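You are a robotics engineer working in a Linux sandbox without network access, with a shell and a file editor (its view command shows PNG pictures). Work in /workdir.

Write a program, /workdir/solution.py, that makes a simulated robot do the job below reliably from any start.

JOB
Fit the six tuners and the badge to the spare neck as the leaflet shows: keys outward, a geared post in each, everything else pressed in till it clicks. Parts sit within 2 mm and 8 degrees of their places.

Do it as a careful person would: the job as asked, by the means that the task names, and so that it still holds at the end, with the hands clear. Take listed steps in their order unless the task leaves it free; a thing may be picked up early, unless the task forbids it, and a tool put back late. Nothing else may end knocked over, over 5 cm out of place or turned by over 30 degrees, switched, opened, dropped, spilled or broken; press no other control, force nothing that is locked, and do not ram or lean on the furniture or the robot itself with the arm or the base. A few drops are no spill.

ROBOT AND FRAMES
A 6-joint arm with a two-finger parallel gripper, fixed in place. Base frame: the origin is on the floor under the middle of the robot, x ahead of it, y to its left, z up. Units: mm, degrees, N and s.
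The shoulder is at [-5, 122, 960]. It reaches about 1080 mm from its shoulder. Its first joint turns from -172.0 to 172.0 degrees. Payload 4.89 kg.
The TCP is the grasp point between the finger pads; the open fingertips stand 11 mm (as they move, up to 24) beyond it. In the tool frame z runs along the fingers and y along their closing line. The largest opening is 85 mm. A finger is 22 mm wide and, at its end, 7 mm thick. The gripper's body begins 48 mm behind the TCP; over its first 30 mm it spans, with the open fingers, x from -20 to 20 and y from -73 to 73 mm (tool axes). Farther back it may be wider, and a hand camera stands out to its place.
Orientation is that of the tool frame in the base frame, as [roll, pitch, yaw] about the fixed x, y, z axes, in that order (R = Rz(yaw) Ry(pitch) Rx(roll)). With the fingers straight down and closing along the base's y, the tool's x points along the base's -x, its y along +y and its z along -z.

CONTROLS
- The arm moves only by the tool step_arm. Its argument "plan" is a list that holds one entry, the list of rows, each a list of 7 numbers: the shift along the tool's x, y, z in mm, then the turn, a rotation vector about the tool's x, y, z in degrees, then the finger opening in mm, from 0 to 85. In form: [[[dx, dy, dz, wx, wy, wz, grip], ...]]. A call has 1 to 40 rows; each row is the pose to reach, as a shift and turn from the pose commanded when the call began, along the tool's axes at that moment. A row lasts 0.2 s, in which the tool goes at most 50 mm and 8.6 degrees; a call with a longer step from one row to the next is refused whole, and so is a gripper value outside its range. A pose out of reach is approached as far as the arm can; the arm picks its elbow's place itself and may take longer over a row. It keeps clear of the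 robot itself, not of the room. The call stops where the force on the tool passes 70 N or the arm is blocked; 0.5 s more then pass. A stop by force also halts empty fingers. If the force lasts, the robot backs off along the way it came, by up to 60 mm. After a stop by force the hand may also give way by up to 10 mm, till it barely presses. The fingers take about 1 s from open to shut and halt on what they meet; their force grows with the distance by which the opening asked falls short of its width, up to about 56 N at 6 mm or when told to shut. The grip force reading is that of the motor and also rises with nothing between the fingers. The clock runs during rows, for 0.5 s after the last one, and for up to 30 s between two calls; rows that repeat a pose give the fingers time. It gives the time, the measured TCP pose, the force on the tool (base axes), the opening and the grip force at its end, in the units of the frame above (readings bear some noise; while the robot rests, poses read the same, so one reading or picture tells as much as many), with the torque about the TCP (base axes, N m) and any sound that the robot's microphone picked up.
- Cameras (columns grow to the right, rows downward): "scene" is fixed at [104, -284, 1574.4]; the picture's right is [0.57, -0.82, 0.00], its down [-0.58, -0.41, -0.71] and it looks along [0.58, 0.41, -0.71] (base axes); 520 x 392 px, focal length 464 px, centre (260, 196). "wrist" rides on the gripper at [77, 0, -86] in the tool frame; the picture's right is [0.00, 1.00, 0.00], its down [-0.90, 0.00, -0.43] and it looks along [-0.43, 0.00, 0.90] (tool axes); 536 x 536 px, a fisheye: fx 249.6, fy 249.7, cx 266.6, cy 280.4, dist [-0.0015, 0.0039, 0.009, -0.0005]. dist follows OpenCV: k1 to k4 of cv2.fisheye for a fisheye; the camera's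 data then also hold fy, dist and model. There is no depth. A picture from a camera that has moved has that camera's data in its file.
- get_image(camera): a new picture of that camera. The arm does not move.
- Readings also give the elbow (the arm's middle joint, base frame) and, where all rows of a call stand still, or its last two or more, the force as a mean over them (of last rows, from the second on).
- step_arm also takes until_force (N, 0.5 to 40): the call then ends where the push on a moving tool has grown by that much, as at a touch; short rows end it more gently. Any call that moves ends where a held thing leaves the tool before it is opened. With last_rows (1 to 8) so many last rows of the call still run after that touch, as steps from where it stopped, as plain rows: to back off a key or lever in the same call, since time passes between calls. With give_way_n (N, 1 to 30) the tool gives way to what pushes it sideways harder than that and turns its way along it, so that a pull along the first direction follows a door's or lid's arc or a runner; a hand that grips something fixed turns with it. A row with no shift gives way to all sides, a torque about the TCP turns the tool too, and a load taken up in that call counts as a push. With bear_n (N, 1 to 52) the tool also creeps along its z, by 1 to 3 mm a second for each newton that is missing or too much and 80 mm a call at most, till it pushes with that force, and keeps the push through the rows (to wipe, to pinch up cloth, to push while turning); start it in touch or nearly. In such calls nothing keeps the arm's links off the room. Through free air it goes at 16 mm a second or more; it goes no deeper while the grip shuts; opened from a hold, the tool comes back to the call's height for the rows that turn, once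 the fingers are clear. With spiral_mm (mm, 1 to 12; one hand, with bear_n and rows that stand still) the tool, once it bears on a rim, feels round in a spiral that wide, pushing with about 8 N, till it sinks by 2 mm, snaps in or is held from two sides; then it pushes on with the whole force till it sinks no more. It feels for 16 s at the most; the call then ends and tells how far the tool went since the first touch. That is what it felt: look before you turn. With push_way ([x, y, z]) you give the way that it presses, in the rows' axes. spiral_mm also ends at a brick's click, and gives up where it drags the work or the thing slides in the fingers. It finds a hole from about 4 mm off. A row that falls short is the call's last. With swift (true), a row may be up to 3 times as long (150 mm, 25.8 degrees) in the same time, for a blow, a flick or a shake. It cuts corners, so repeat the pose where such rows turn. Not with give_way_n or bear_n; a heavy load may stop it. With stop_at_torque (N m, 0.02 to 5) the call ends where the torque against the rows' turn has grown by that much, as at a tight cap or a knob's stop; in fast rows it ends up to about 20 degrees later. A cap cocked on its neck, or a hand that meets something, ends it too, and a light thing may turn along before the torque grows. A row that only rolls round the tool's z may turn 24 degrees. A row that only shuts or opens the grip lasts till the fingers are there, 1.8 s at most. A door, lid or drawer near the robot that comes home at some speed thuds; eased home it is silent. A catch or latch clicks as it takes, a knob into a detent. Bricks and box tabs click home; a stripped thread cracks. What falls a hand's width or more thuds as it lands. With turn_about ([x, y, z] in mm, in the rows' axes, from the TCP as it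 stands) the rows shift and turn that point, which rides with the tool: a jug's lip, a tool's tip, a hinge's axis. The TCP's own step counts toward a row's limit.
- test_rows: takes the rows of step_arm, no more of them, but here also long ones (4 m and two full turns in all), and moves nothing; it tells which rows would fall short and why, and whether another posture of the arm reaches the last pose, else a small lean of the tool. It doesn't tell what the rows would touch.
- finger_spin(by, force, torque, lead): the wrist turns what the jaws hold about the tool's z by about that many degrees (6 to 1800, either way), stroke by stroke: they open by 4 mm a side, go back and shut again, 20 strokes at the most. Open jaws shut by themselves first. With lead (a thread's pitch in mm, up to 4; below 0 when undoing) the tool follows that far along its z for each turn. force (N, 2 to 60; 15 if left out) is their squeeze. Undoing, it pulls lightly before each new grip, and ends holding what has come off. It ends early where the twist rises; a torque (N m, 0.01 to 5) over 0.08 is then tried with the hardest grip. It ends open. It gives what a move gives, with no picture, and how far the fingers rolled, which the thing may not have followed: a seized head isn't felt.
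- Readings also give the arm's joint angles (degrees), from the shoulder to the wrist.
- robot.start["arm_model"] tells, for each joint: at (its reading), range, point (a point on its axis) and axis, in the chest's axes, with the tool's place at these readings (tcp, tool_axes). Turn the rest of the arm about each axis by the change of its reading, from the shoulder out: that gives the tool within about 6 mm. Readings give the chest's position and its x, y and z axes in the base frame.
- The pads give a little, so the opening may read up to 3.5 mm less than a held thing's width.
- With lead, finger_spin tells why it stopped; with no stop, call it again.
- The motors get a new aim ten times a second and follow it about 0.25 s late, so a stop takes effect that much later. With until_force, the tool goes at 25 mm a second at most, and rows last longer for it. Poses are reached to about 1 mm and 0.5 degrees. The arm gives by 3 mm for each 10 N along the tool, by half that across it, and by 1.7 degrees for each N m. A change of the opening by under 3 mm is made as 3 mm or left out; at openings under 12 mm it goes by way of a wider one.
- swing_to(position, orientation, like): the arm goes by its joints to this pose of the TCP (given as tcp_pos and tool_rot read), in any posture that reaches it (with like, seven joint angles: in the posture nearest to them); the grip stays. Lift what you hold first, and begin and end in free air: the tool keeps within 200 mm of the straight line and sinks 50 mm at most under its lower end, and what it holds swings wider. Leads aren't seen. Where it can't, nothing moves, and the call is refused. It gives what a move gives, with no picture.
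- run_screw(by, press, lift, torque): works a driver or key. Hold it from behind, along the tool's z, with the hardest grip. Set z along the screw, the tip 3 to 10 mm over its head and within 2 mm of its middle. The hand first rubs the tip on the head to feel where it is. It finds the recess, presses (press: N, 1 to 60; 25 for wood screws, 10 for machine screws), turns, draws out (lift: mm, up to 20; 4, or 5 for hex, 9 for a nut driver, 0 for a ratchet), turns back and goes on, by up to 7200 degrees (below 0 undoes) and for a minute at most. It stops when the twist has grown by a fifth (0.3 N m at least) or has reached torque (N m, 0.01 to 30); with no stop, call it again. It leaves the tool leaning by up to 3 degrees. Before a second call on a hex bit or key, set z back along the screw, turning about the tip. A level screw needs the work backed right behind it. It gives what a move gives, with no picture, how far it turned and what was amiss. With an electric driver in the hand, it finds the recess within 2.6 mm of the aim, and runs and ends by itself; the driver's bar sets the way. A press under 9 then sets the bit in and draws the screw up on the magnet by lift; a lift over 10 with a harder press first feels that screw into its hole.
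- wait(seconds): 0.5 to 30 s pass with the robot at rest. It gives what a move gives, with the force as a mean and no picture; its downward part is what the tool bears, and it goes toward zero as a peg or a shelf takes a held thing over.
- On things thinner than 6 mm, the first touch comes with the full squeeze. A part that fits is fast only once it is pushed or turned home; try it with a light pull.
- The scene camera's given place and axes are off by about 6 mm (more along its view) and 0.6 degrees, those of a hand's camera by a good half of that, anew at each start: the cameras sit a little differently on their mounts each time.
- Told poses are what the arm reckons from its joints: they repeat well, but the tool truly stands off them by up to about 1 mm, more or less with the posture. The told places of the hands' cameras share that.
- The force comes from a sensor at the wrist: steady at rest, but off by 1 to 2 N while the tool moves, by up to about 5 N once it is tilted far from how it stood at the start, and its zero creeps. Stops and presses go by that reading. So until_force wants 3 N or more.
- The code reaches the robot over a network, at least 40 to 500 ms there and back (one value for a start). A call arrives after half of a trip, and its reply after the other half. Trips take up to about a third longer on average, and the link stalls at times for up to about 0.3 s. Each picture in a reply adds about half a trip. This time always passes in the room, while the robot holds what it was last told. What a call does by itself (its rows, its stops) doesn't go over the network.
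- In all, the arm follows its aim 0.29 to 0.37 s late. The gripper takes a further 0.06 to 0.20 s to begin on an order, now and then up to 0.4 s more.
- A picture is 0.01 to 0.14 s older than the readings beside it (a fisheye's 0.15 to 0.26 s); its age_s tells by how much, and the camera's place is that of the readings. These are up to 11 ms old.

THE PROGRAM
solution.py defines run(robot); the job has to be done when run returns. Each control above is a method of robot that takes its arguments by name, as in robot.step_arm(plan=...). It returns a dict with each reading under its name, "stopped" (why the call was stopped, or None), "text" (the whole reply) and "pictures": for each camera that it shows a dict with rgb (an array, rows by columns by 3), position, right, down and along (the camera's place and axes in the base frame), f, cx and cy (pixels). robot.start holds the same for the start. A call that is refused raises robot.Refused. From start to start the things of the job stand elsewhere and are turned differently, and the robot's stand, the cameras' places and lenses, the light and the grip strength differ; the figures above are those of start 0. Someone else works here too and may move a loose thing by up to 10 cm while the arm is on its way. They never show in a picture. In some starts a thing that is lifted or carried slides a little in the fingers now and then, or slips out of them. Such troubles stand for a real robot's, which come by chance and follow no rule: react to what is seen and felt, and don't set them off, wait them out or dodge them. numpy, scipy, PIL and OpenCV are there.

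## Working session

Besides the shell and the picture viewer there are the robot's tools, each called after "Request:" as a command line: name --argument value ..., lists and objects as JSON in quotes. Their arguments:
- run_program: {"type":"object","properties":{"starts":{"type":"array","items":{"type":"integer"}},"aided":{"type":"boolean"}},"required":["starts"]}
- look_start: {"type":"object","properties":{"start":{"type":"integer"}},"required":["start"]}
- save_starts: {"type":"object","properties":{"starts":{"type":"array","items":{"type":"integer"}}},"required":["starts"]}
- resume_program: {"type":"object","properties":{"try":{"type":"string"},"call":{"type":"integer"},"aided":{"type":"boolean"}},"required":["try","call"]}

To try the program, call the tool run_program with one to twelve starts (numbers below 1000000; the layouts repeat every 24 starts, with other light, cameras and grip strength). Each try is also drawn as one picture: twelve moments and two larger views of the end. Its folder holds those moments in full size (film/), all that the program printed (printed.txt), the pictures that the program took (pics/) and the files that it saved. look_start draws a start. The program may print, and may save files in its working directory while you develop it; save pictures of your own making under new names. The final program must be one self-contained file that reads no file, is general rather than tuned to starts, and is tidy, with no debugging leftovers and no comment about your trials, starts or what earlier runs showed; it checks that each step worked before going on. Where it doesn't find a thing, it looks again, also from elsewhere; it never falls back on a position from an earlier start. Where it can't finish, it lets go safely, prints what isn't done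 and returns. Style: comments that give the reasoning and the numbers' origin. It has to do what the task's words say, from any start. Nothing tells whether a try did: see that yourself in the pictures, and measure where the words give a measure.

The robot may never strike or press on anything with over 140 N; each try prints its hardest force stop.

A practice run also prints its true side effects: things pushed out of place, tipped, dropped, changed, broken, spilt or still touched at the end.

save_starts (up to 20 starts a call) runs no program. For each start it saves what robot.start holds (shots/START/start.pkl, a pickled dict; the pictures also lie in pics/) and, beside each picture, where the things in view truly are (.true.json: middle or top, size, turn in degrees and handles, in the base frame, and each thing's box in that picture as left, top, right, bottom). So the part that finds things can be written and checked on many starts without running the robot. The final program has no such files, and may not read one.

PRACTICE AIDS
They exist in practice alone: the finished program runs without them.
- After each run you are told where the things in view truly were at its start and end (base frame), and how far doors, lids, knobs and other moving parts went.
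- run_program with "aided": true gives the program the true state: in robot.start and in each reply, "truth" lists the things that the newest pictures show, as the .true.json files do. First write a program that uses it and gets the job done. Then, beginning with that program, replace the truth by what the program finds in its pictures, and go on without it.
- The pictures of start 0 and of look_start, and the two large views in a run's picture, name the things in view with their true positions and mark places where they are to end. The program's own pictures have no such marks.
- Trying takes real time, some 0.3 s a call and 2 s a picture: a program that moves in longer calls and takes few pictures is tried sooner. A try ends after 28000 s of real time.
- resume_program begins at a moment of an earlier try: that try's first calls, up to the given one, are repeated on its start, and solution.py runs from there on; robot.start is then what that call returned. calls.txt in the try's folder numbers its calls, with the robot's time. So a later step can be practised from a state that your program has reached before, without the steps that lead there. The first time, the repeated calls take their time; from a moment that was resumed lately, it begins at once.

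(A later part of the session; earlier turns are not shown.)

View /workdir/v/m0.png

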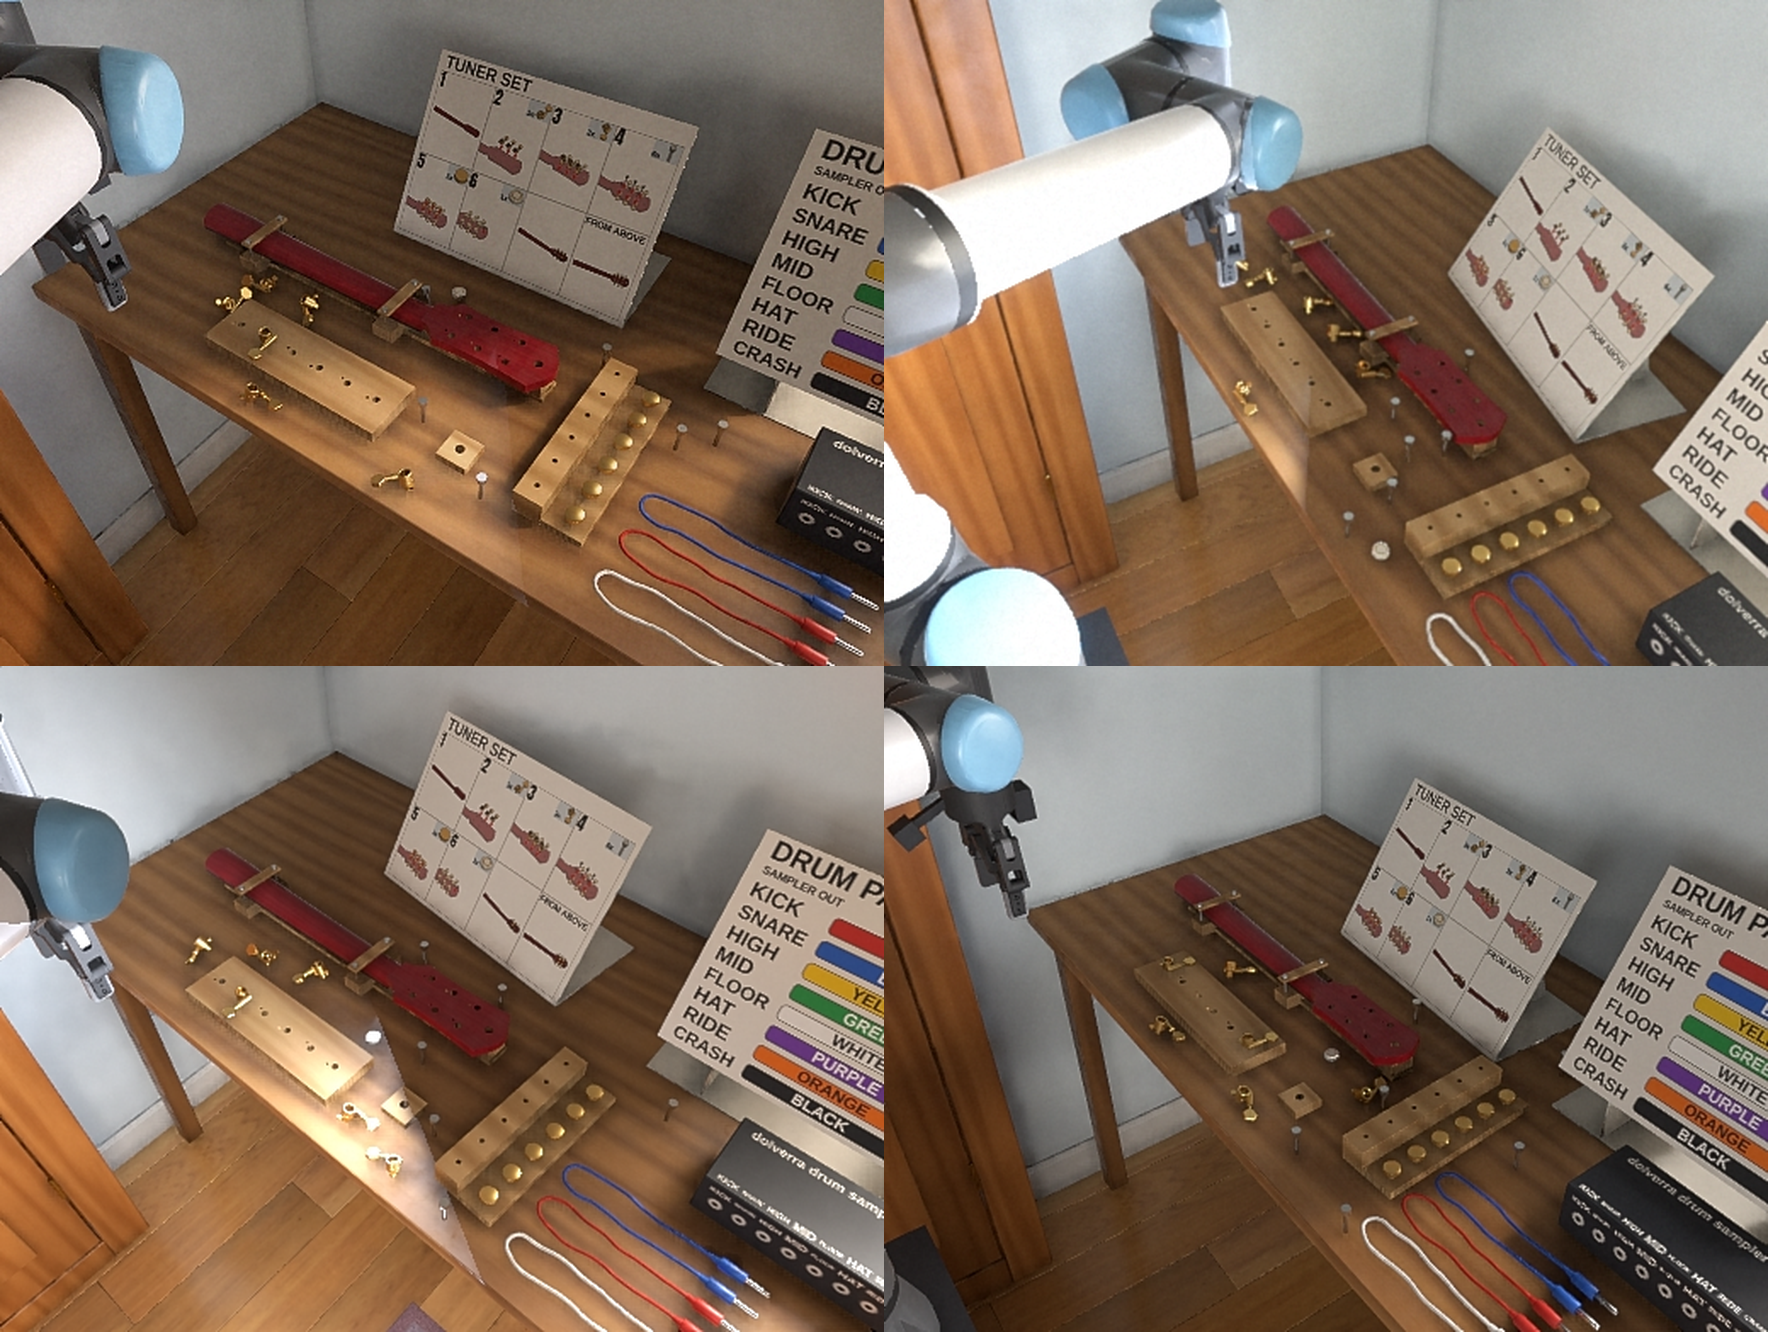

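View /workdir/v/m1.png

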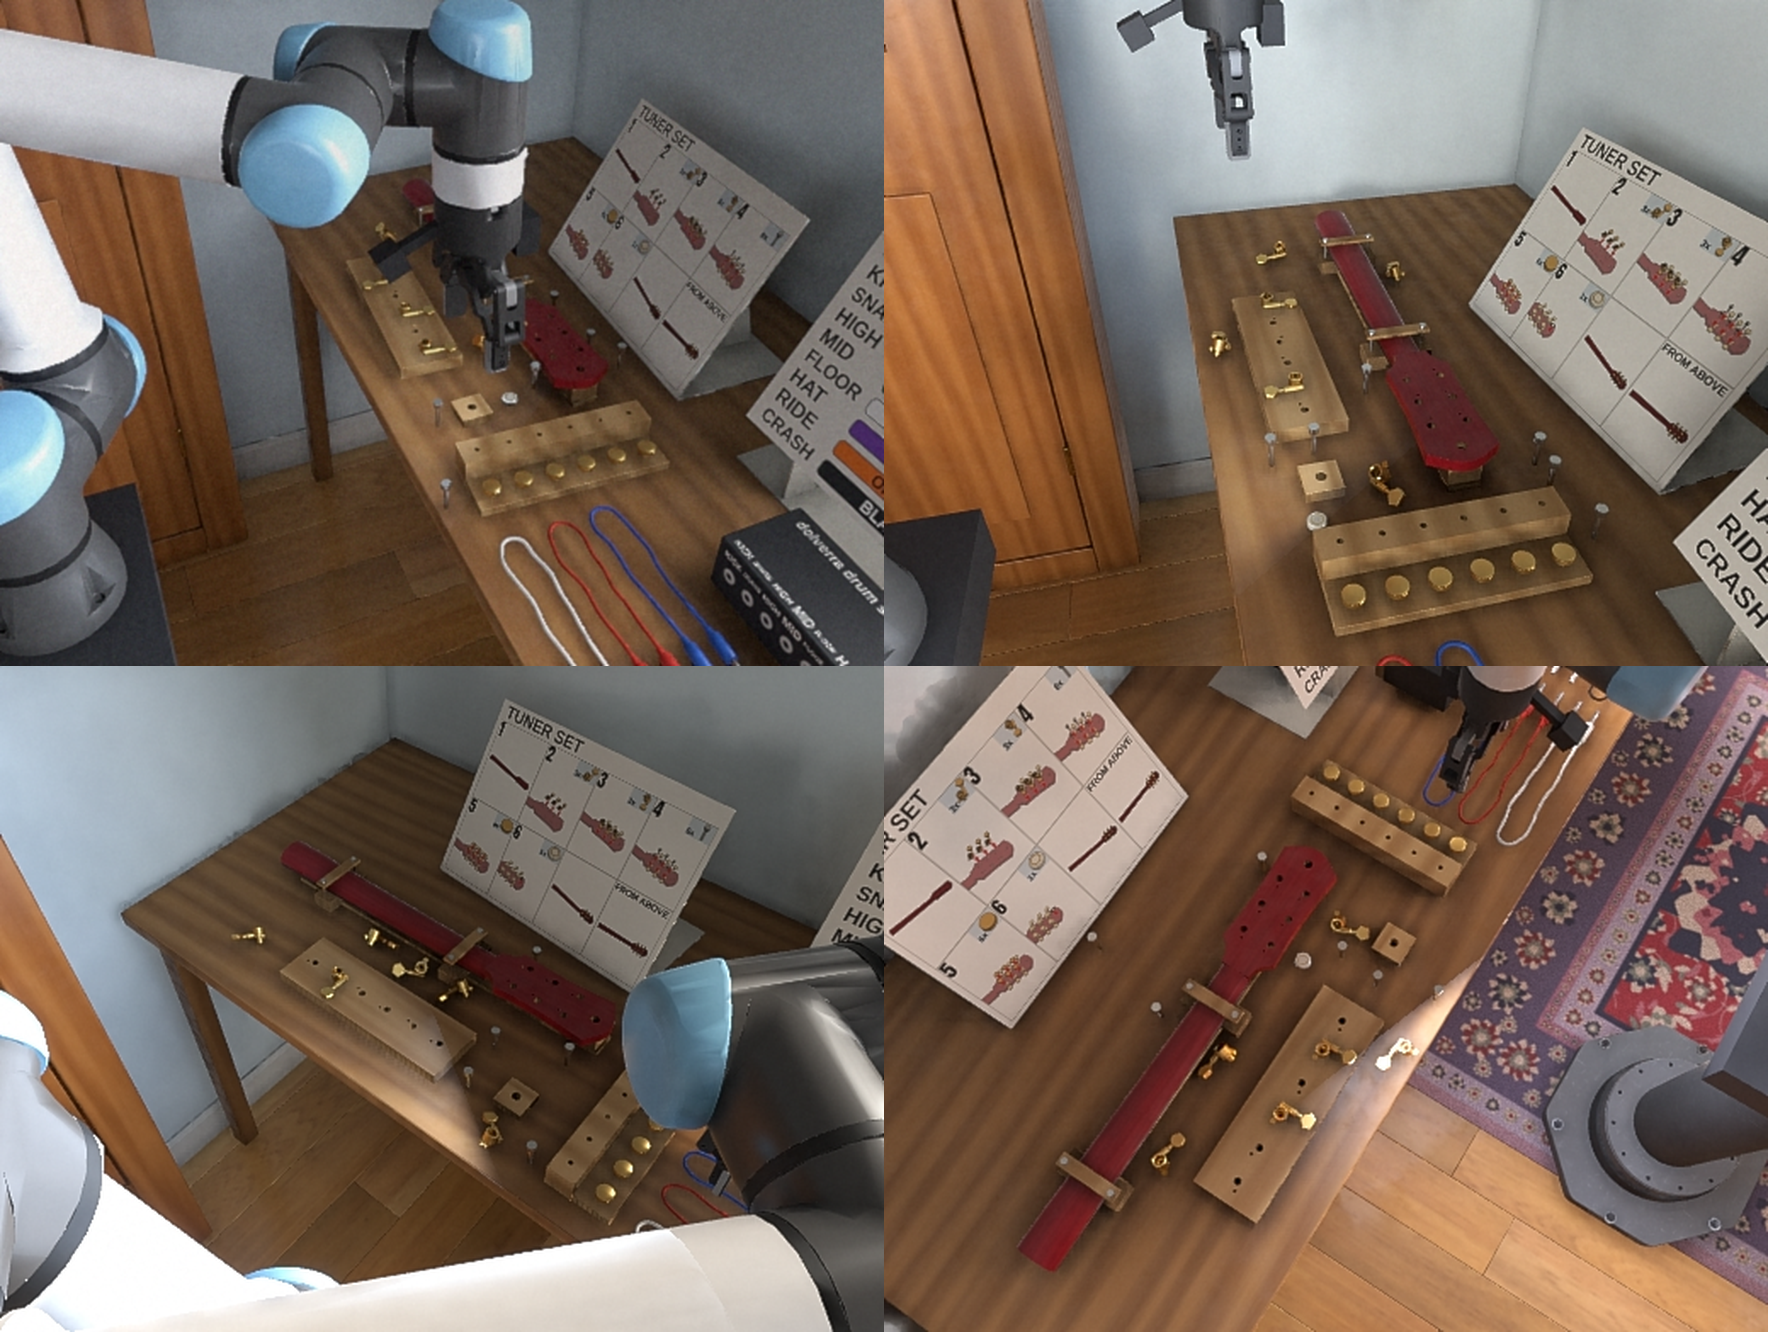

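View /workdir/v/m2.png

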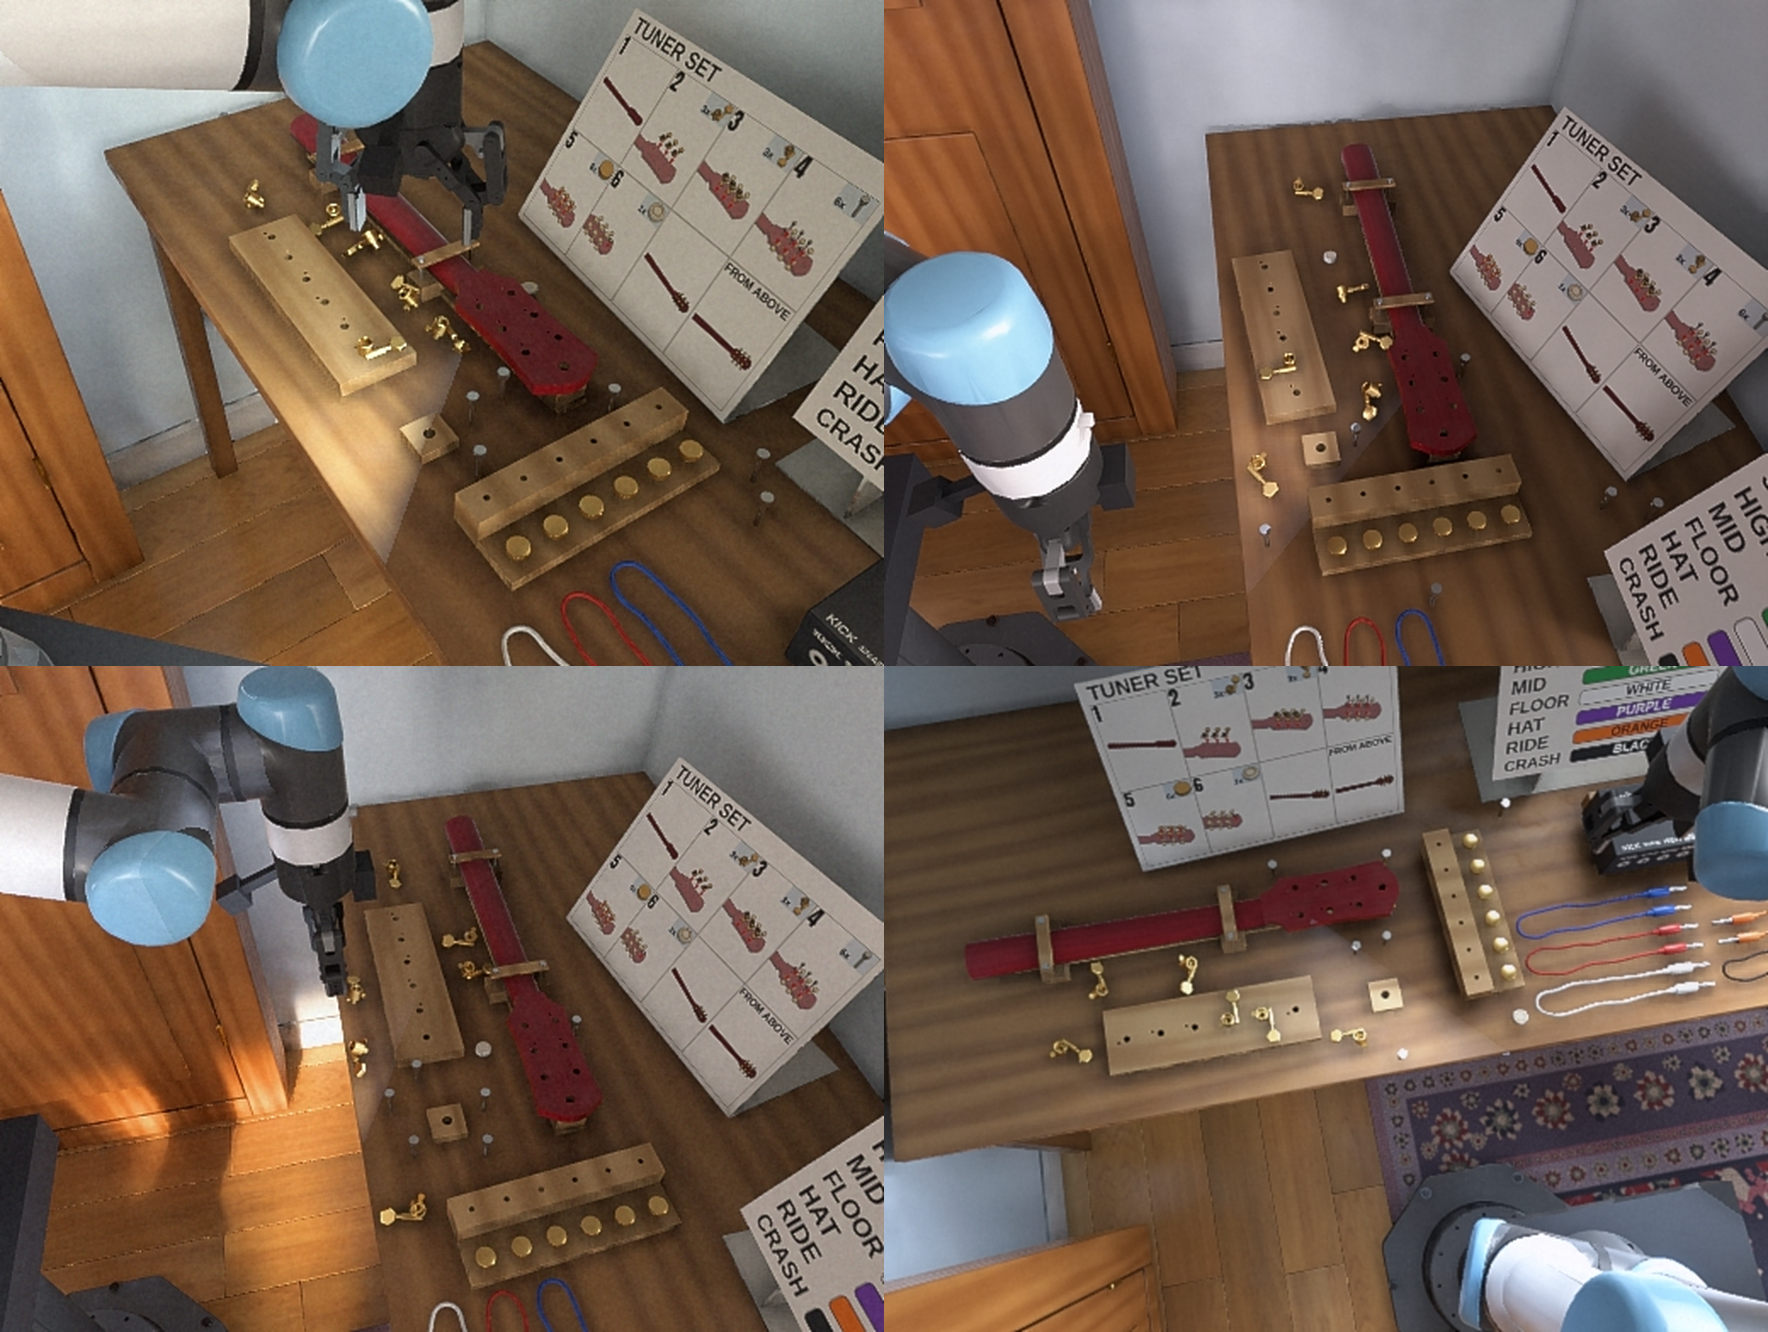

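Request:
save_starts --starts '[12,13,14,15,16,17,18,19,20,21,22,23]'

```text
shots/12: start.pkl, pics/000_scene.true.json, pics/000_wrist.true.json
shots/13: start.pkl, pics/000_scene.true.json, pics/000_wrist.true.json
shots/14: start.pkl, pics/000_scene.true.json, pics/000_wrist.true.json
shots/15: start.pkl, pics/000_scene.true.json, pics/000_wrist.true.json
shots/16: start.pkl, pics/000_scene.true.json, pics/000_wrist.true.json
shots/17: start.pkl, pics/000_scene.true.json, pics/000_wrist.true.json
shots/18: start.pkl, pics/000_scene.true.json, pics/000_wrist.true.json
shots/19: start.pkl, pics/000_scene.true.json, pics/000_wrist.true.json
shots/20: start.pkl, pics/000_scene.true.json, pics/000_wrist.true.json
shots/21: start.pkl, pics/000_scene.true.json, pics/000_wrist.true.json
shots/22: start.pkl, pics/000_scene.true.json, pics/000_wrist.true.json
shots/23: start.pkl, pics/000_scene.true.json, pics/000_wrist.true.json
```

```bash
cd /workdir; cat > geo.py <<'E'
import numpy as np, json, pickle, cv2
from scipy.spatial.transform import Rotation as Rot
def rays(p, uv):
    uv=np.atleast_2d(np.asarray(uv,float))
    x=(uv[:,0]-p['cx'])/p['f']; y=(uv[:,1]-p['cy'])/p.get('fy',p['f'])
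    if p.get('model')=='fisheye':
        td=np.hypot(x,y); k=p['dist']; t=td.copy()
        for _ in range(8):
            t2=t*t
            t-= (t*(1+t2*(k[0]+t2*(k[1]+t2*(k[2]+t2*k[3]))))-td)/(1+t2*(3*k[0]+t2*(5*k[1]+t2*(7*k[2]+t2*9*k[3]))))
        s=np.sin(t)/np.maximum(td,1e-9); c=np.stack([x*s,y*s,np.cos(t)],1)
    else:
        c=np.stack([x,y,np.ones_like(x)],1); c/=np.linalg.norm(c,axis=1)[:,None]
    return c@np.array([p['right'],p['down'],p['along']])
def proj(p,X):
    X=np.asarray(X,float); c=(X-np.asarray(p['position']))@np.array([p['right'],p['down'],p['along']]).T
    if p.get('model')=='fisheye':
        r=np.hypot(c[...,0],c[...,1]); t=np.arctan2(r,c[...,2]); k=p['dist']; t2=t*t
        s=t*(1+t2*(k[0]+t2*(k[1]+t2*(k[2]+t2*k[3]))))/np.maximum(r,1e-9)
    else: s=1/c[...,2]
    return np.stack([p['cx']+p['f']*c[...,0]*s,p['cy']+p.get('fy',p['f'])*c[...,1]*s],-1)
def onz(p,uv,z):
    d=rays(p,uv); o=np.asarray(p['position']); return o+d*((z-o[2])/d[:,2])[:,None]
E
python3 - <<'E'
from geo import *
s=pickle.load(open('/workdir/shots/0/start.pkl','rb')); p=s['pictures']['scene']
np.set_printoptions(precision=0,suppress=True)
print('leaflet foot',onz(p,np.array([[697,408],[1100,578]])/3,740))
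print('table',onz(p,np.array([[57,505],[568,180],[1100,1160]])/3,740))
print('neck',onz(p,np.array([[365,375],[975,660],[948,640],[797,592],[827,558]])/3,775))
print('badge',onz(p,np.array([[810,515]])/3,752))
print('blk',onz(p,np.array([[812,792]])/3,755))
E
```

```text
leaflet foot [[942. 402. 740.]
 [952. -22. 740.]]
table [[ 498.  788.  740.]
 [1205.  799.  740.]
 [ 498. -242.  740.]]
neck [[764. 665. 775.]
 [779.   6. 775.]
 [785.  33. 775.]
 [761. 160. 775.]
 [808. 162. 775.]]
badge [[865. 218. 752.]]
blk [[615.  46. 755.]]
```

```bash
cd /workdir; python3 - <<'E'
import json,pickle,numpy as np
for s in range(24):
    d={}
    for c in ('scene','wrist'):
        for t in json.load(open(f'/workdir/shots/{s}/pics/000_{c}.true.json'))['things']:
            d[(t['name'],tuple(t['centre']))]=t
    st=pickle.load(open(f'shots/{s}/start.pkl','rb'))
    caps=[t for k,t in sorted(d.items()) if 'cap' in t['name']]
    posts=[t for k,t in sorted(d.items()) if 'post' in t['name']]
    tun=[t for k,t in sorted(d.items()) if t['name'].endswith('tuner')]
    oth=[t for k,t in sorted(d.items()) if t not in caps+posts+tun]
    print(s,'tcp',st['tcp_pos'],st['tool_rot'],'chest',st['chest position'],'cam',st['pictures']['scene']['position'].round(),st['pictures']['scene']['rgb'].shape[:2],st['pictures']['wrist']['rgb'].shape[:2], st['pictures']['wrist']['f'])
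    print('   cap0',caps[0]['centre'],caps[0]['yaw'],'tun',[t['tilt'] for t in tun],'posts',[(t['tilt'],int(np.hypot(*t['centre'][:2]))) for t in posts],oth)
E
cat > solution.py <<'E'
import numpy as np, pickle
from scipy.spatial.transform import Rotation as Rot
def RR(rpy): return Rot.from_euler('xyz',rpy,degrees=True).as_matrix()
class A:
    def __init__(s,r):
        s.r=r; s.last=r.start; s.p=np.array(r.start['tcp_pos']); s.R=RR(r.start['tool_rot']); s.g=85
    def go(s,p,R,g=None,v=45):
        if g is not None: s.g=g
        p=np.array(p,float)
        d=s.R.T@(p-s.p); w=Rot.from_matrix(s.R.T@R).as_rotvec(degrees=True)
        n=int(max(np.linalg.norm(d)/v,np.linalg.norm(w)/8,1))+1
        rows=[[*(d*k/n),*(w*k/n),s.g] for k in range(1,n+1)]
        rows+= [rows[-1]]*2
        s.last=s.r.step_arm(plan=[[list(map(float,x)) for x in rows]])
        s.p=p; s.R=R
        print(np.round(p), s.last['tcp_pos'], s.last['tool_rot'], s.last['stopped'], list(s.last['pictures']))
        return s.last
def tool(yaw,tilt=0):
    return Rot.from_euler('z',yaw,degrees=True).as_matrix()@Rot.from_euler('y',-tilt,degrees=True).as_matrix()@np.diag([-1.,1,-1])
def run(robot):
    a=A(robot); log=[]
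    def pic(name):
        r=robot.get_image(camera='wrist'); log.append((name,r))
    print(a.go([560,300,950],tool(0))['text'])
    pic('over1')
    a.go([760,200,900],tool(0,0)); pic('head_high')
    a.go([800,110,830],tool(0,0)); pic('head')
    a.go([800,110,830],tool(0,-20)); pic('head2')
    a.go([760,200,900],tool(0,0))
    for y in (330,190,60):
      for z in (800+60,960):
        a.go([880+(z-860)*.3,y,z+10],tool(0,30)); pic(f'leaf{y}_{z}')
    a.go([700,300,900],tool(0))
    for nm,(x,y) in dict(tray=(593,372),b21=(526,308),t47=(695,368),b47=(700,478),t21=(523,82),post=(628,111),blk=(615,46),cap=(603,-127)).items():
        a.go([x,y,860],tool(0))
        a.go([x+20,y,805],tool(0)); pic(nm)
        a.go([x,y+20,805],tool(80)); pic(nm+'_90')
        a.go([x,y,860],tool(0))
    pickle.dump(log,open('log.pkl','wb'))
E
```

```text
0 tcp [372.8, 319.5, 1077.2] [-180.0, 0.0, 180.0] chest [0.0, 0.1, 959.9] cam [ 104. -284. 1574.] (392, 520) (536, 536) 249.6
   cap0 [603.0, -127.0, 763.0] -90.0 tun [21, 2, 47, 21, 47, 47] posts [(0, 572), (0, 637), (0, 797), (15, 837), (0, 842), (0, 851)] []
1 tcp [402.7, 334.0, 1076.2] [180.0, 0.0, 180.0] chest [0.0, 0.1, 959.9] cam [  89. -506. 1716.] (392, 520) (536, 536) 249.6
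   cap0 [555.0, 5.0, 763.0] -92.0 tun [47, 47, 21, 21, 21, 15] posts [(0, 489), (0, 569), (0, 642), (0, 688), (0, 686), (0, 845)] []
2 tcp [368.5, 307.1, 1071.0] [180.0, 0.0, 180.0] chest [-0.2, 0.0, 960.1] cam [ 215. -308. 1615.] (392, 520) (536, 536) 249.6
   cap0 [576.0, -83.0, 763.0] -94.0 tun [21, 2, 47, 21, 47, 21] posts [(0, 527), (0, 606), (0, 696), (0, 853), (0, 875), (0, 852)] []
3 tcp [371.2, 262.2, 1105.4] [-180.0, 0.0, 180.0] chest [-0.0, 0.2, 960.1] cam [ 139. -698. 1645.] (392, 520) (536, 536) 249.6
   cap0 [673.0, -98.0, 763.0] -88.0 tun [21, 21, 47, 2, 2, 47] posts [(0, 590), (0, 602), (0, 745), (0, 836), (0, 920), (0, 1006)] []
4 tcp [495.0, -101.9, 1082.9] [180.0, -0.1, -179.9] chest [0.0, 0.2, 960.0] cam [ 199. -723. 1603.] (392, 520) (536, 536) 249.6
   cap0 [566.0, -15.0, 763.0] -94.0 tun [2, 47, 47, 2, 2, 2] posts [(0, 508), (0, 573), (0, 731), (0, 879), (0, 848), (0, 863)] []
5 tcp [452.5, 283.6, 1105.0] [180.0, 0.0, 180.0] chest [-0.0, -0.2, 960.0] cam [ 368. -464. 1373.] (392, 520) (536, 536) 249.6
   cap0 [503.0, -27.0, 763.0] -90.0 tun [2, 21, 21, 21, 2, 47] posts [(0, 495), (0, 547), (0, 668), (0, 761), (0, 768), (0, 771)] []
6 tcp [441.9, -142.8, 1111.9] [180.0, 0.0, -180.0] chest [-0.0, -0.1, 960.1] cam [  95. -102. 1654.] (392, 520) (536, 536) 249.6
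   cap0 [558.0, 20.0, 763.0] -90.0 tun [2, 47, 47, 21, 47, 40] posts [(0, 559), (0, 637), (0, 714), (0, 725), (0, 902)] []
7 tcp [610.9, 52.5, 1042.0] [-179.9, 0.0, 180.0] chest [0.0, -0.0, 960.0] cam [ 466.  580. 1831.] (392, 520) (536, 536) 249.6
   cap0 [609.0, 17.0, 763.0] -91.0 tun [2, 2, 21, 21, 47, 47] posts [(0, 568), (0, 650), (0, 704), (0, 936), (0, 849), (0, 1040)] []
8 tcp [434.6, -254.8, 1042.4] [-180.0, 0.0, -180.0] chest [-0.0, -0.2, 960.1] cam [-132. -407. 1472.] (392, 520) (536, 536) 249.6
   cap0 [336.0, -374.0, 763.0] -135.0 tun [21, 21, 47, 2, 33, 47] posts [(0, 532), (0, 732), (0, 763), (0, 577), (0, 625), (0, 696)] []
9 tcp [434.1, -136.1, 1019.7] [-179.9, 0.0, 180.0] chest [-0.1, -0.0, 959.9] cam [ 580. -423. 1598.] (392, 520) (536, 536) 249.6
   cap0 [658.0, -51.0, 763.0] -88.0 tun [2, 47, 46, 21, 47, 47] posts [(0, 577), (0, 712), (0, 767), (0, 896), (0, 996), (0, 1046)] []
10 tcp [545.8, 110.5, 1015.4] [-180.0, 0.0, 179.9] chest [0.1, 0.3, 960.1] cam [ 553. -449. 1581.] (392, 520) (536, 536) 249.6
   cap0 [662.0, -148.0, 763.0] -86.0 tun [47, 21, 47, 47, 21, 21] posts [(0, 597), (0, 610), (0, 645), (0, 699), (0, 714), (0, 879)] []
11 tcp [556.2, -66.7, 1112.1] [180.0, 0.0, 180.0] chest [-0.2, -0.0, 959.8] cam [ 270.  330. 1868.] (392, 520) (536, 536) 249.6
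   cap0 [509.0, 5.0, 763.0] -87.0 tun [2, 21, 47, 21, 2, 47] posts [(0, 453), (0, 624), (0, 616), (0, 734), (0, 798), (0, 769)] []
12 tcp [480.6, -173.3, 1081.6] [180.0, 0.0, -179.9] chest [0.3, 0.0, 960.0] cam [ 270. -644. 1681.] (392, 520) (536, 536) 249.6
   cap0 [446.0, -476.0, 763.0] -131.0 tun [2, 47, 21, 47, 2, 47] posts [(0, 632), (0, 601), (0, 663), (0, 637), (0, 660), (0, 911)] []
13 tcp [546.2, 115.3, 1098.1] [180.0, 0.0, 180.0] chest [0.0, -0.0, 959.9] cam [ 582.   42. 1712.] (392, 520) (536, 536) 249.6
   cap0 [475.0, 339.0, 763.0] -47.0 tun [47, 2, 47, 21, 2, 47] posts [(0, 726), (0, 926), (0, 743), (0, 868), (0, 788), (0, 876)] []
14 tcp [344.9, 364.4, 1091.8] [180.0, 0.0, -180.0] chest [0.2, 0.1, 960.2] cam [ 368. -682. 1732.] (392, 520) (536, 536) 249.6
   cap0 [616.0, -115.0, 763.0] -90.0 tun [2, 47, 21, 21, 2, 47] posts [(0, 512), (0, 547), (0, 610), (0, 648), (0, 818), (0, 941)] []
15 tcp [555.4, -80.2, 1082.1] [180.0, 0.1, 180.0] chest [0.2, -0.2, 960.0] cam [  37. -478. 1464.] (392, 520) (536, 536) 249.6
   cap0 [428.0, -353.0, 763.0] -128.0 tun [47, 2, 47, 47, 2, 47] posts [(0, 477), (0, 530), (1, 589), (0, 892), (0, 752)] []
16 tcp [584.1, 273.6, 1024.0] [180.0, 0.0, 180.0] chest [-0.2, -0.1, 960.0] cam [ 295. -692. 1566.] (392, 520) (536, 536) 249.6
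   cap0 [706.0, -2.0, 763.0] -95.0 tun [47, 47, 47, 2, 2, 47] posts [(0, 660), (0, 808), (0, 863), (0, 953), (0, 936), (0, 1015)] []
17 tcp [333.3, 505.2, 1007.9] [-180.0, 0.0, -180.0] chest [-0.0, 0.2, 960.0] cam [ 304. -160. 1540.] (392, 520) (536, 536) 249.6
   cap0 [592.0, 69.0, 763.0] -89.0 tun [2, 47, 21, 2, 2, 47] posts [(0, 551), (0, 597), (0, 665), (0, 641), (0, 745), (0, 793)] []
18 tcp [545.3, -37.8, 1079.7] [-179.9, 0.0, -180.0] chest [0.0, -0.1, 960.0] cam [  11. -524. 1449.] (392, 520) (536, 536) 249.6
   cap0 [407.0, -304.0, 763.0] -135.0 tun [21, 47, 21, 21, 21, 47] posts [(0, 530), (0, 751), (0, 631), (0, 776), (0, 823), (0, 835)] []
19 tcp [588.1, -117.4, 1058.6] [-180.0, 0.0, -180.0] chest [0.1, 0.0, 960.0] cam [ 102. -376. 1417.] (392, 520) (536, 536) 249.6
   cap0 [553.0, -27.0, 763.0] -90.0 tun [2, 47, 47, 47, 21, 47] posts [(0, 709), (0, 658), (0, 659), (0, 818), (0, 805), (0, 815)] []
20 tcp [382.6, 440.7, 1054.0] [-180.0, -0.1, 179.9] chest [0.0, -0.2, 960.1] cam [  95. -261. 1384.] (392, 520) (536, 536) 249.6
   cap0 [610.0, -47.0, 763.0] -89.0 tun [21, 21, 47, 2, 2, 47] posts [(0, 604), (0, 588), (0, 793), (0, 846), (0, 899), (0, 912)] []
21 tcp [370.0, 323.7, 1058.2] [179.9, 0.0, 179.9] chest [-0.1, -0.3, 959.9] cam [  79. -366. 1479.] (392, 520) (536, 536) 249.6
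   cap0 [537.0, -114.0, 763.0] -95.0 tun [47, 47, 21, 21, 2, 47] posts [(0, 485), (0, 624), (0, 787), (0, 828), (0, 942)] []
22 tcp [301.6, 520.3, 1036.3] [-180.0, 0.1, 180.0] chest [0.0, -0.0, 960.1] cam [  67. -309. 1853.] (392, 520) (536, 536) 249.6
   cap0 [628.0, 19.0, 763.0] -91.0 tun [47, 2, 2, 21, 2, 47] posts [(0, 563), (0, 587), (0, 648), (0, 689), (0, 743), (0, 756)] []
23 tcp [346.7, 432.0, 1104.9] [180.0, 0.0, 180.0] chest [-0.2, 0.0, 960.1] cam [ 135. -239. 1566.] (392, 520) (536, 536) 249.6
   cap0 [541.0, -79.0, 763.0] -95.0 tun [21, 21, 47, 21, 21, 21] posts [(0, 494), (0, 571), (0, 583), (0, 619), (0, 726), (0, 800)] []
```

Request:
run_program --starts '[0]' --aided true

```text
start 0: the program ran to its end; ended at 116 s after 70 calls; force stops 0; side effects: none; picture: runs/004_start0/film.png
truly, at the start (base frame, mm): geared post middle [572.0, -16.0, 762.0], turned -177.0 degrees; geared post middle [776.0, -184.0, 762.0], turned -78.0 degrees; geared post middle [628.0, 111.0, 762.0], turned -118.0 degrees; geared post middle [806.0, 229.0, 762.0], turned -117.0 degrees; geared post middle [812.0, -224.0, 762.0], turned 165.0 degrees; geared post middle [850.0, -43.0, 762.0], turned 156.0 degrees; treble tuner middle [649.0, 482.0, 752.0], turned -72.0 degrees; treble tuner middle [695.0, 368.0, 752.0], turned 150.0 degrees; treble tuner middle [523.0, 82.0, 750.0], turned 44.0 degrees; bass tuner middle [593.0, 372.0, 762.0], turned -90.0 degrees; bass tuner middle [700.0, 478.0, 752.0], turned 176.0 degrees; bass tuner middle [526.0, 308.0, 750.0], turned -4.0 degrees; tuner cap middle [603.0, -127.0, 763.0], turned -90.0 degrees; tuner cap middle [646.0, -127.0, 763.0], turned -90.0 degrees; tuner cap middle [689.0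, -127.0, 763.0], turned -90.0 degrees; tuner cap middle [732.0, -127.0, 763.0], turned -90.0 degrees
truly, at the end (base frame, mm): geared post middle [572.0, -16.0, 762.0], turned -177.0 degrees; geared post middle [776.0, -184.0, 762.0], turned -78.0 degrees; geared post middle [628.0, 111.0, 762.0], turned -118.0 degrees; geared post middle [806.0, 229.0, 762.0], turned -117.0 degrees; geared post middle [812.0, -224.0, 762.0], turned 165.0 degrees; geared post middle [850.0, -43.0, 762.0], turned 156.0 degrees; treble tuner middle [695.0, 368.0, 752.0], turned 150.0 degrees; treble tuner middle [523.0, 82.0, 750.0], turned 44.0 degrees; bass tuner middle [526.0, 308.0, 750.0], turned -4.0 degrees; tuner cap middle [603.0, -127.0, 763.0], turned -90.0 degrees; tuner cap middle [646.0, -127.0, 763.0], turned -90.0 degrees; tuner cap middle [689.0, -127.0, 763.0], turned -90.0 degrees; tuner cap middle [732.0, -127.0, 763.0], turned -90.0 degrees; tuner cap middle [775.0, -127.0, 763.0], turned -90.0 degrees; tuner cap middle [818.0, -127.0, 763.0], turned -90.0 degrees; pearl badge middle [857.0, 207.0, 747.0], turned 94.0 degrees
.4, 870.7] [179.9, 29.8, 179.7] None []
[910. 190. 970.] [909.8, 189.2, 970.6] [179.9, 29.8, 179.7] None []
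[880.  60. 870.] [879.6, 59.6, 870.1] [179.9, 29.8, 179.7] None []
[910.  60. 970.] [909.5, 59.8, 970.2] [179.9, 29.8, 179.7] None []
[700. 300. 900.] [699.9, 300.0, 900.3] [-179.8, 0.1, 180.0] None []
[593. 372. 860.] [592.6, 371.5, 859.9] [-179.9, 0.1, 180.0] None []
[613. 372. 805.] [613.0, 371.6, 805.0] [-179.9, 0.1, 180.0] None []
[593. 392. 805.] [592.8, 391.8, 804.7] [-179.9, 0.0, -100.0] None []
[593. 372. 860.] [593.5, 371.2, 860.5] [-179.8, 0.1, -180.0] None []
[526. 308. 860.] [525.9, 307.7, 860.8] [-179.8, 0.1, -180.0] None []
[546. 308. 805.] [546.0, 307.7, 805.2] [-179.8, 0.1, -180.0] None []
[526. 328. 805.] [525.8, 328.1, 805.6] [-179.8, 0.0, -100.1] None []
[526. 308. 860.] [526.1, 307.4, 860.5] [180.0, 0.1, 179.9] None []
[695. 368. 860.] [695.0, 367.7, 860.3] [179.9, 0.1, 180.0] None []
[715. 368. 805.] [715.3, 367.2, 805.2] [180.0, 0.1, 180.0] None []
[695. 388. 805.] [694.7, 387.3, 805.2] [179.9, 0.1, -100.1] None []
[695. 368. 860.] [695.0, 367.0, 860.0] [180.0, 0.1, -179.9] None []
[700. 478. 860.] [700.1, 477.5, 859.7] [180.0, 0.1, -179.8] None []
[720. 478. 805.] [720.3, 477.1, 805.9] [179.9, 0.2, -179.9] None []
[700. 498. 805.] [700.2, 497.8, 804.9] [179.9, -0.2, -100.0] None []
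[700. 478. 860.] [699.9, 477.1, 860.0] [180.0, 0.2, -179.8] None []
[523.  82. 860.] [522.7, 81.3, 860.6] [179.9, 0.2, -179.8] None []
[543.  82. 805.] [543.0, 81.5, 805.7] [179.9, 0.2, -179.8] None []
[523. 102. 805.] [522.9, 102.1, 805.6] [-180.0, 0.2, -100.1] None []
[523.  82. 860.] [522.9, 81.4, 859.8] [-179.9, 0.2, -179.8] None []
[628. 111. 860.] [627.9, 111.2, 860.4] [-179.8, 0.0, 179.8] None []
[648. 111. 805.] [648.2, 110.6, 805.5] [-179.8, 0.0, 179.8] None []
[628. 131. 805.] [627.7, 130.7, 805.5] [-179.8, 0.0, -100.2] None []
[628. 111. 860.] [628.0, 110.4, 860.6] [-180.0, 0.1, 179.8] None []
[615.  46. 860.] [614.3, 45.8, 860.5] [-180.0, 0.1, 179.8] None []
[635.  46. 805.] [634.7, 45.6, 805.5] [-180.0, 0.1, 179.8] None []
[615.  66. 805.] [615.2, 65.3, 805.4] [-180.0, 0.1, -100.0] None []
[615.  46. 860.] [614.6, 45.7, 860.5] [179.9, 0.1, 179.8] None []
[ 603. -127.  860.] [602.4, -127.8, 860.3] [179.8, 0.0, 179.8] None []
[ 623. -127.  805.] [622.7, -127.3, 805.9] [179.9, 0.1, 179.8] None []
[ 603. -107.  805.] [603.4, -107.4, 805.6] [179.9, 0.1, -100.1] None []
[ 603. -127.  860.] [602.5, -126.9, 860.6] [-179.9, 0.3, -179.9] None []
```

```bash
cd /workdir; ls runs/004_start0 runs/004_start0/pics | head -30; head -c 1800 runs/004_start0/printed.txt; head -5 runs/004_start0/calls.txt; python3 - <<'E'
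import pickle,cv2,numpy as np
L=pickle.load(open('runs/004_start0/log.pkl','rb'))
print([n for n,_ in L]); r=L[0][1]; print(r.keys(), r['truth'][:2])
D={n:r['pictures']['wrist']['rgb'][...,::-1] for n,r in L}
def mont(names,fn,nc,sc=1.5,crop=None):
    ims=[D[n] if crop is None else D[n][crop[1]:crop[3],crop[0]:crop[2]] for n in names]
    ims=[cv2.resize(i,None,fx=sc,fy=sc,interpolation=cv2.INTER_CUBIC) for i in ims]
    while len(ims)%nc: ims.append(ims[0]*0)
    cv2.imwrite(fn,np.vstack([np.hstack(ims[i:i+nc]) for i in range(0,len(ims),nc)]))
mont(['over1','head_high','head','head2'],'v/a.png',2,1.5)
mont([n for n in D if n.startswith('leaf')],'v/b.png',3,1.1)
E
```

```text
runs/004_start0:
calls.txt
film
film.png
log.pkl
pics
printed.txt
solution.py

runs/004_start0/pics:
000_scene.json
000_scene.png
000_wrist.json
000_wrist.png
002_wrist.json
002_wrist.png
005_wrist.json
005_wrist.png
007_wrist.json
007_wrist.png
009_wrist.json
009_wrist.png
013_wrist.json
013_wrist.png
015_wrist.json
015_wrist.png
018_wrist.json
018_wrist.png
020_wrist.json
020_wrist.png
[560. 300. 950.] [560.0, 299.4, 950.1] [-180.0, 0.0, 180.0] None []
time_s: 2.3
tcp_pos: [560.0, 299.4, 950.1]
tool_rot: [-180.0, 0.0, 180.0]
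force: [0.2, 0.2, 0.0]
mean force: [0.52, -0.2, -0.1]
moment: [-0.03, 0.05, 0.0]
grip_width: 85.1
gripper_force: 0.0
joint angles: [17.6, 16.0, 0.0, 100.7, 116.7, 90.0, 17.7]
elbow: [169.0, 42.1, 1369.1]
joints allow a turn about the tool's z of: [150.0, -190.0]
chest position: [0.0, 0.1, 959.9]
chest axes: [[1.0, 0.0, 0.0], [0.0, 1.0, 0.0], [0.0, 0.0, 1.0]]
[760. 200. 900.] [759.7, 199.5, 900.4] [-180.0, 0.0, 180.0] None []
[800. 110. 830.] [799.4, 109.3, 830.0] [-180.0, 0.0, 180.0] None []
[800. 110. 830.] [799.9, 109.4, 830.2] [179.9, -20.0, 180.0] None []
[760. 200. 900.] [759.6, 199.6, 900.5] [-179.9, 0.1, 179.9] None []
[880. 330. 870.] [879.7, 330.0, 870.3] [-180.0, 29.8, 179.7] None []
[910. 330. 970.] [909.9, 329.3, 970.5] [179.9, 29.8, 179.7] None []
[880. 190. 870.] [880.1, 189.4, 870.7] [179.9, 29.8, 179.7] None []
[910. 190. 970.] [909.8, 189.2, 970.6] [179.9, 29.8, 179.7] None []
[880.  60. 870.] [879.6, 59.6, 870.1] [179.9, 29.8, 179.7] None []
[910.  60. 970.] [909.5, 59.8, 970.2] [179.9, 29.8, 179.7] None []
[700. 300. 900.] [699.9, 300.0, 900.3] [-179.8, 0.1, 180.0] None []
[593. 372. 860.] [592.6, 371.5, 859.9] [-179.9, 0.1, 180.0] None []
[613. 372. 805.] [613.0, 371.6, 805.0] [-179.9, 0.1, 180.0] None []
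[593. 392. 805.] [592.8, 391.8, 804.7] [-179.9, 0.0, -100.0] None []
[593. 372. 860.] [593.5, 371.2, 860.5] [-179.8, 0.1, -180.0] None []
[526. 308. 860.] [525.9, 307.7, 860.8] [-179.8, 0.1, -180.0] None []
[546. 308. 805.] [546.0, 307.7, 805.2] [-179.8, 0.1, -180.0] None []
[526. 328. 805.] [525.8, 328.1, 805.6] [-179.8, 0.0, -100.1] None []
[526. 308. 860.] [526.1, 307.4, 860.5] [180.0, 0.1, 179.9] None []
[1 2.3 s step_arm
2 2.6 s get_image
3 5.1 s step_arm
4 5.3 s get_image
5 7.2 s step_arm
['over1', 'head_high', 'head', 'head2', 'leaf330_860', 'leaf330_960', 'leaf190_860', 'leaf190_960', 'leaf60_860', 'leaf60_960', 'tray', 'tray_90', 'b21', 'b21_90', 't47', 't47_90', 'b47', 'b47_90', 't21', 't21_90', 'post', 'post_90', 'blk', 'blk_90', 'cap', 'cap_90']
dict_keys(['stopped', 'text', 'taken', 'truth', 'pictures']) [{'name': 'geared post', 'centre': [572.0, -16.0, 762.0], 'size': [13.0, 13.0, 45.0], 'yaw': -177.0, 'tilt': 0, 'foot_top_z': [740.0, 785.0]}, {'name': 'geared post', 'centre': [776.0, -184.0, 762.0], 'size': [13.0, 13.0, 45.0], 'yaw': -78.0, 'tilt': 0, 'foot_top_z': [740.0, 785.0]}]
```

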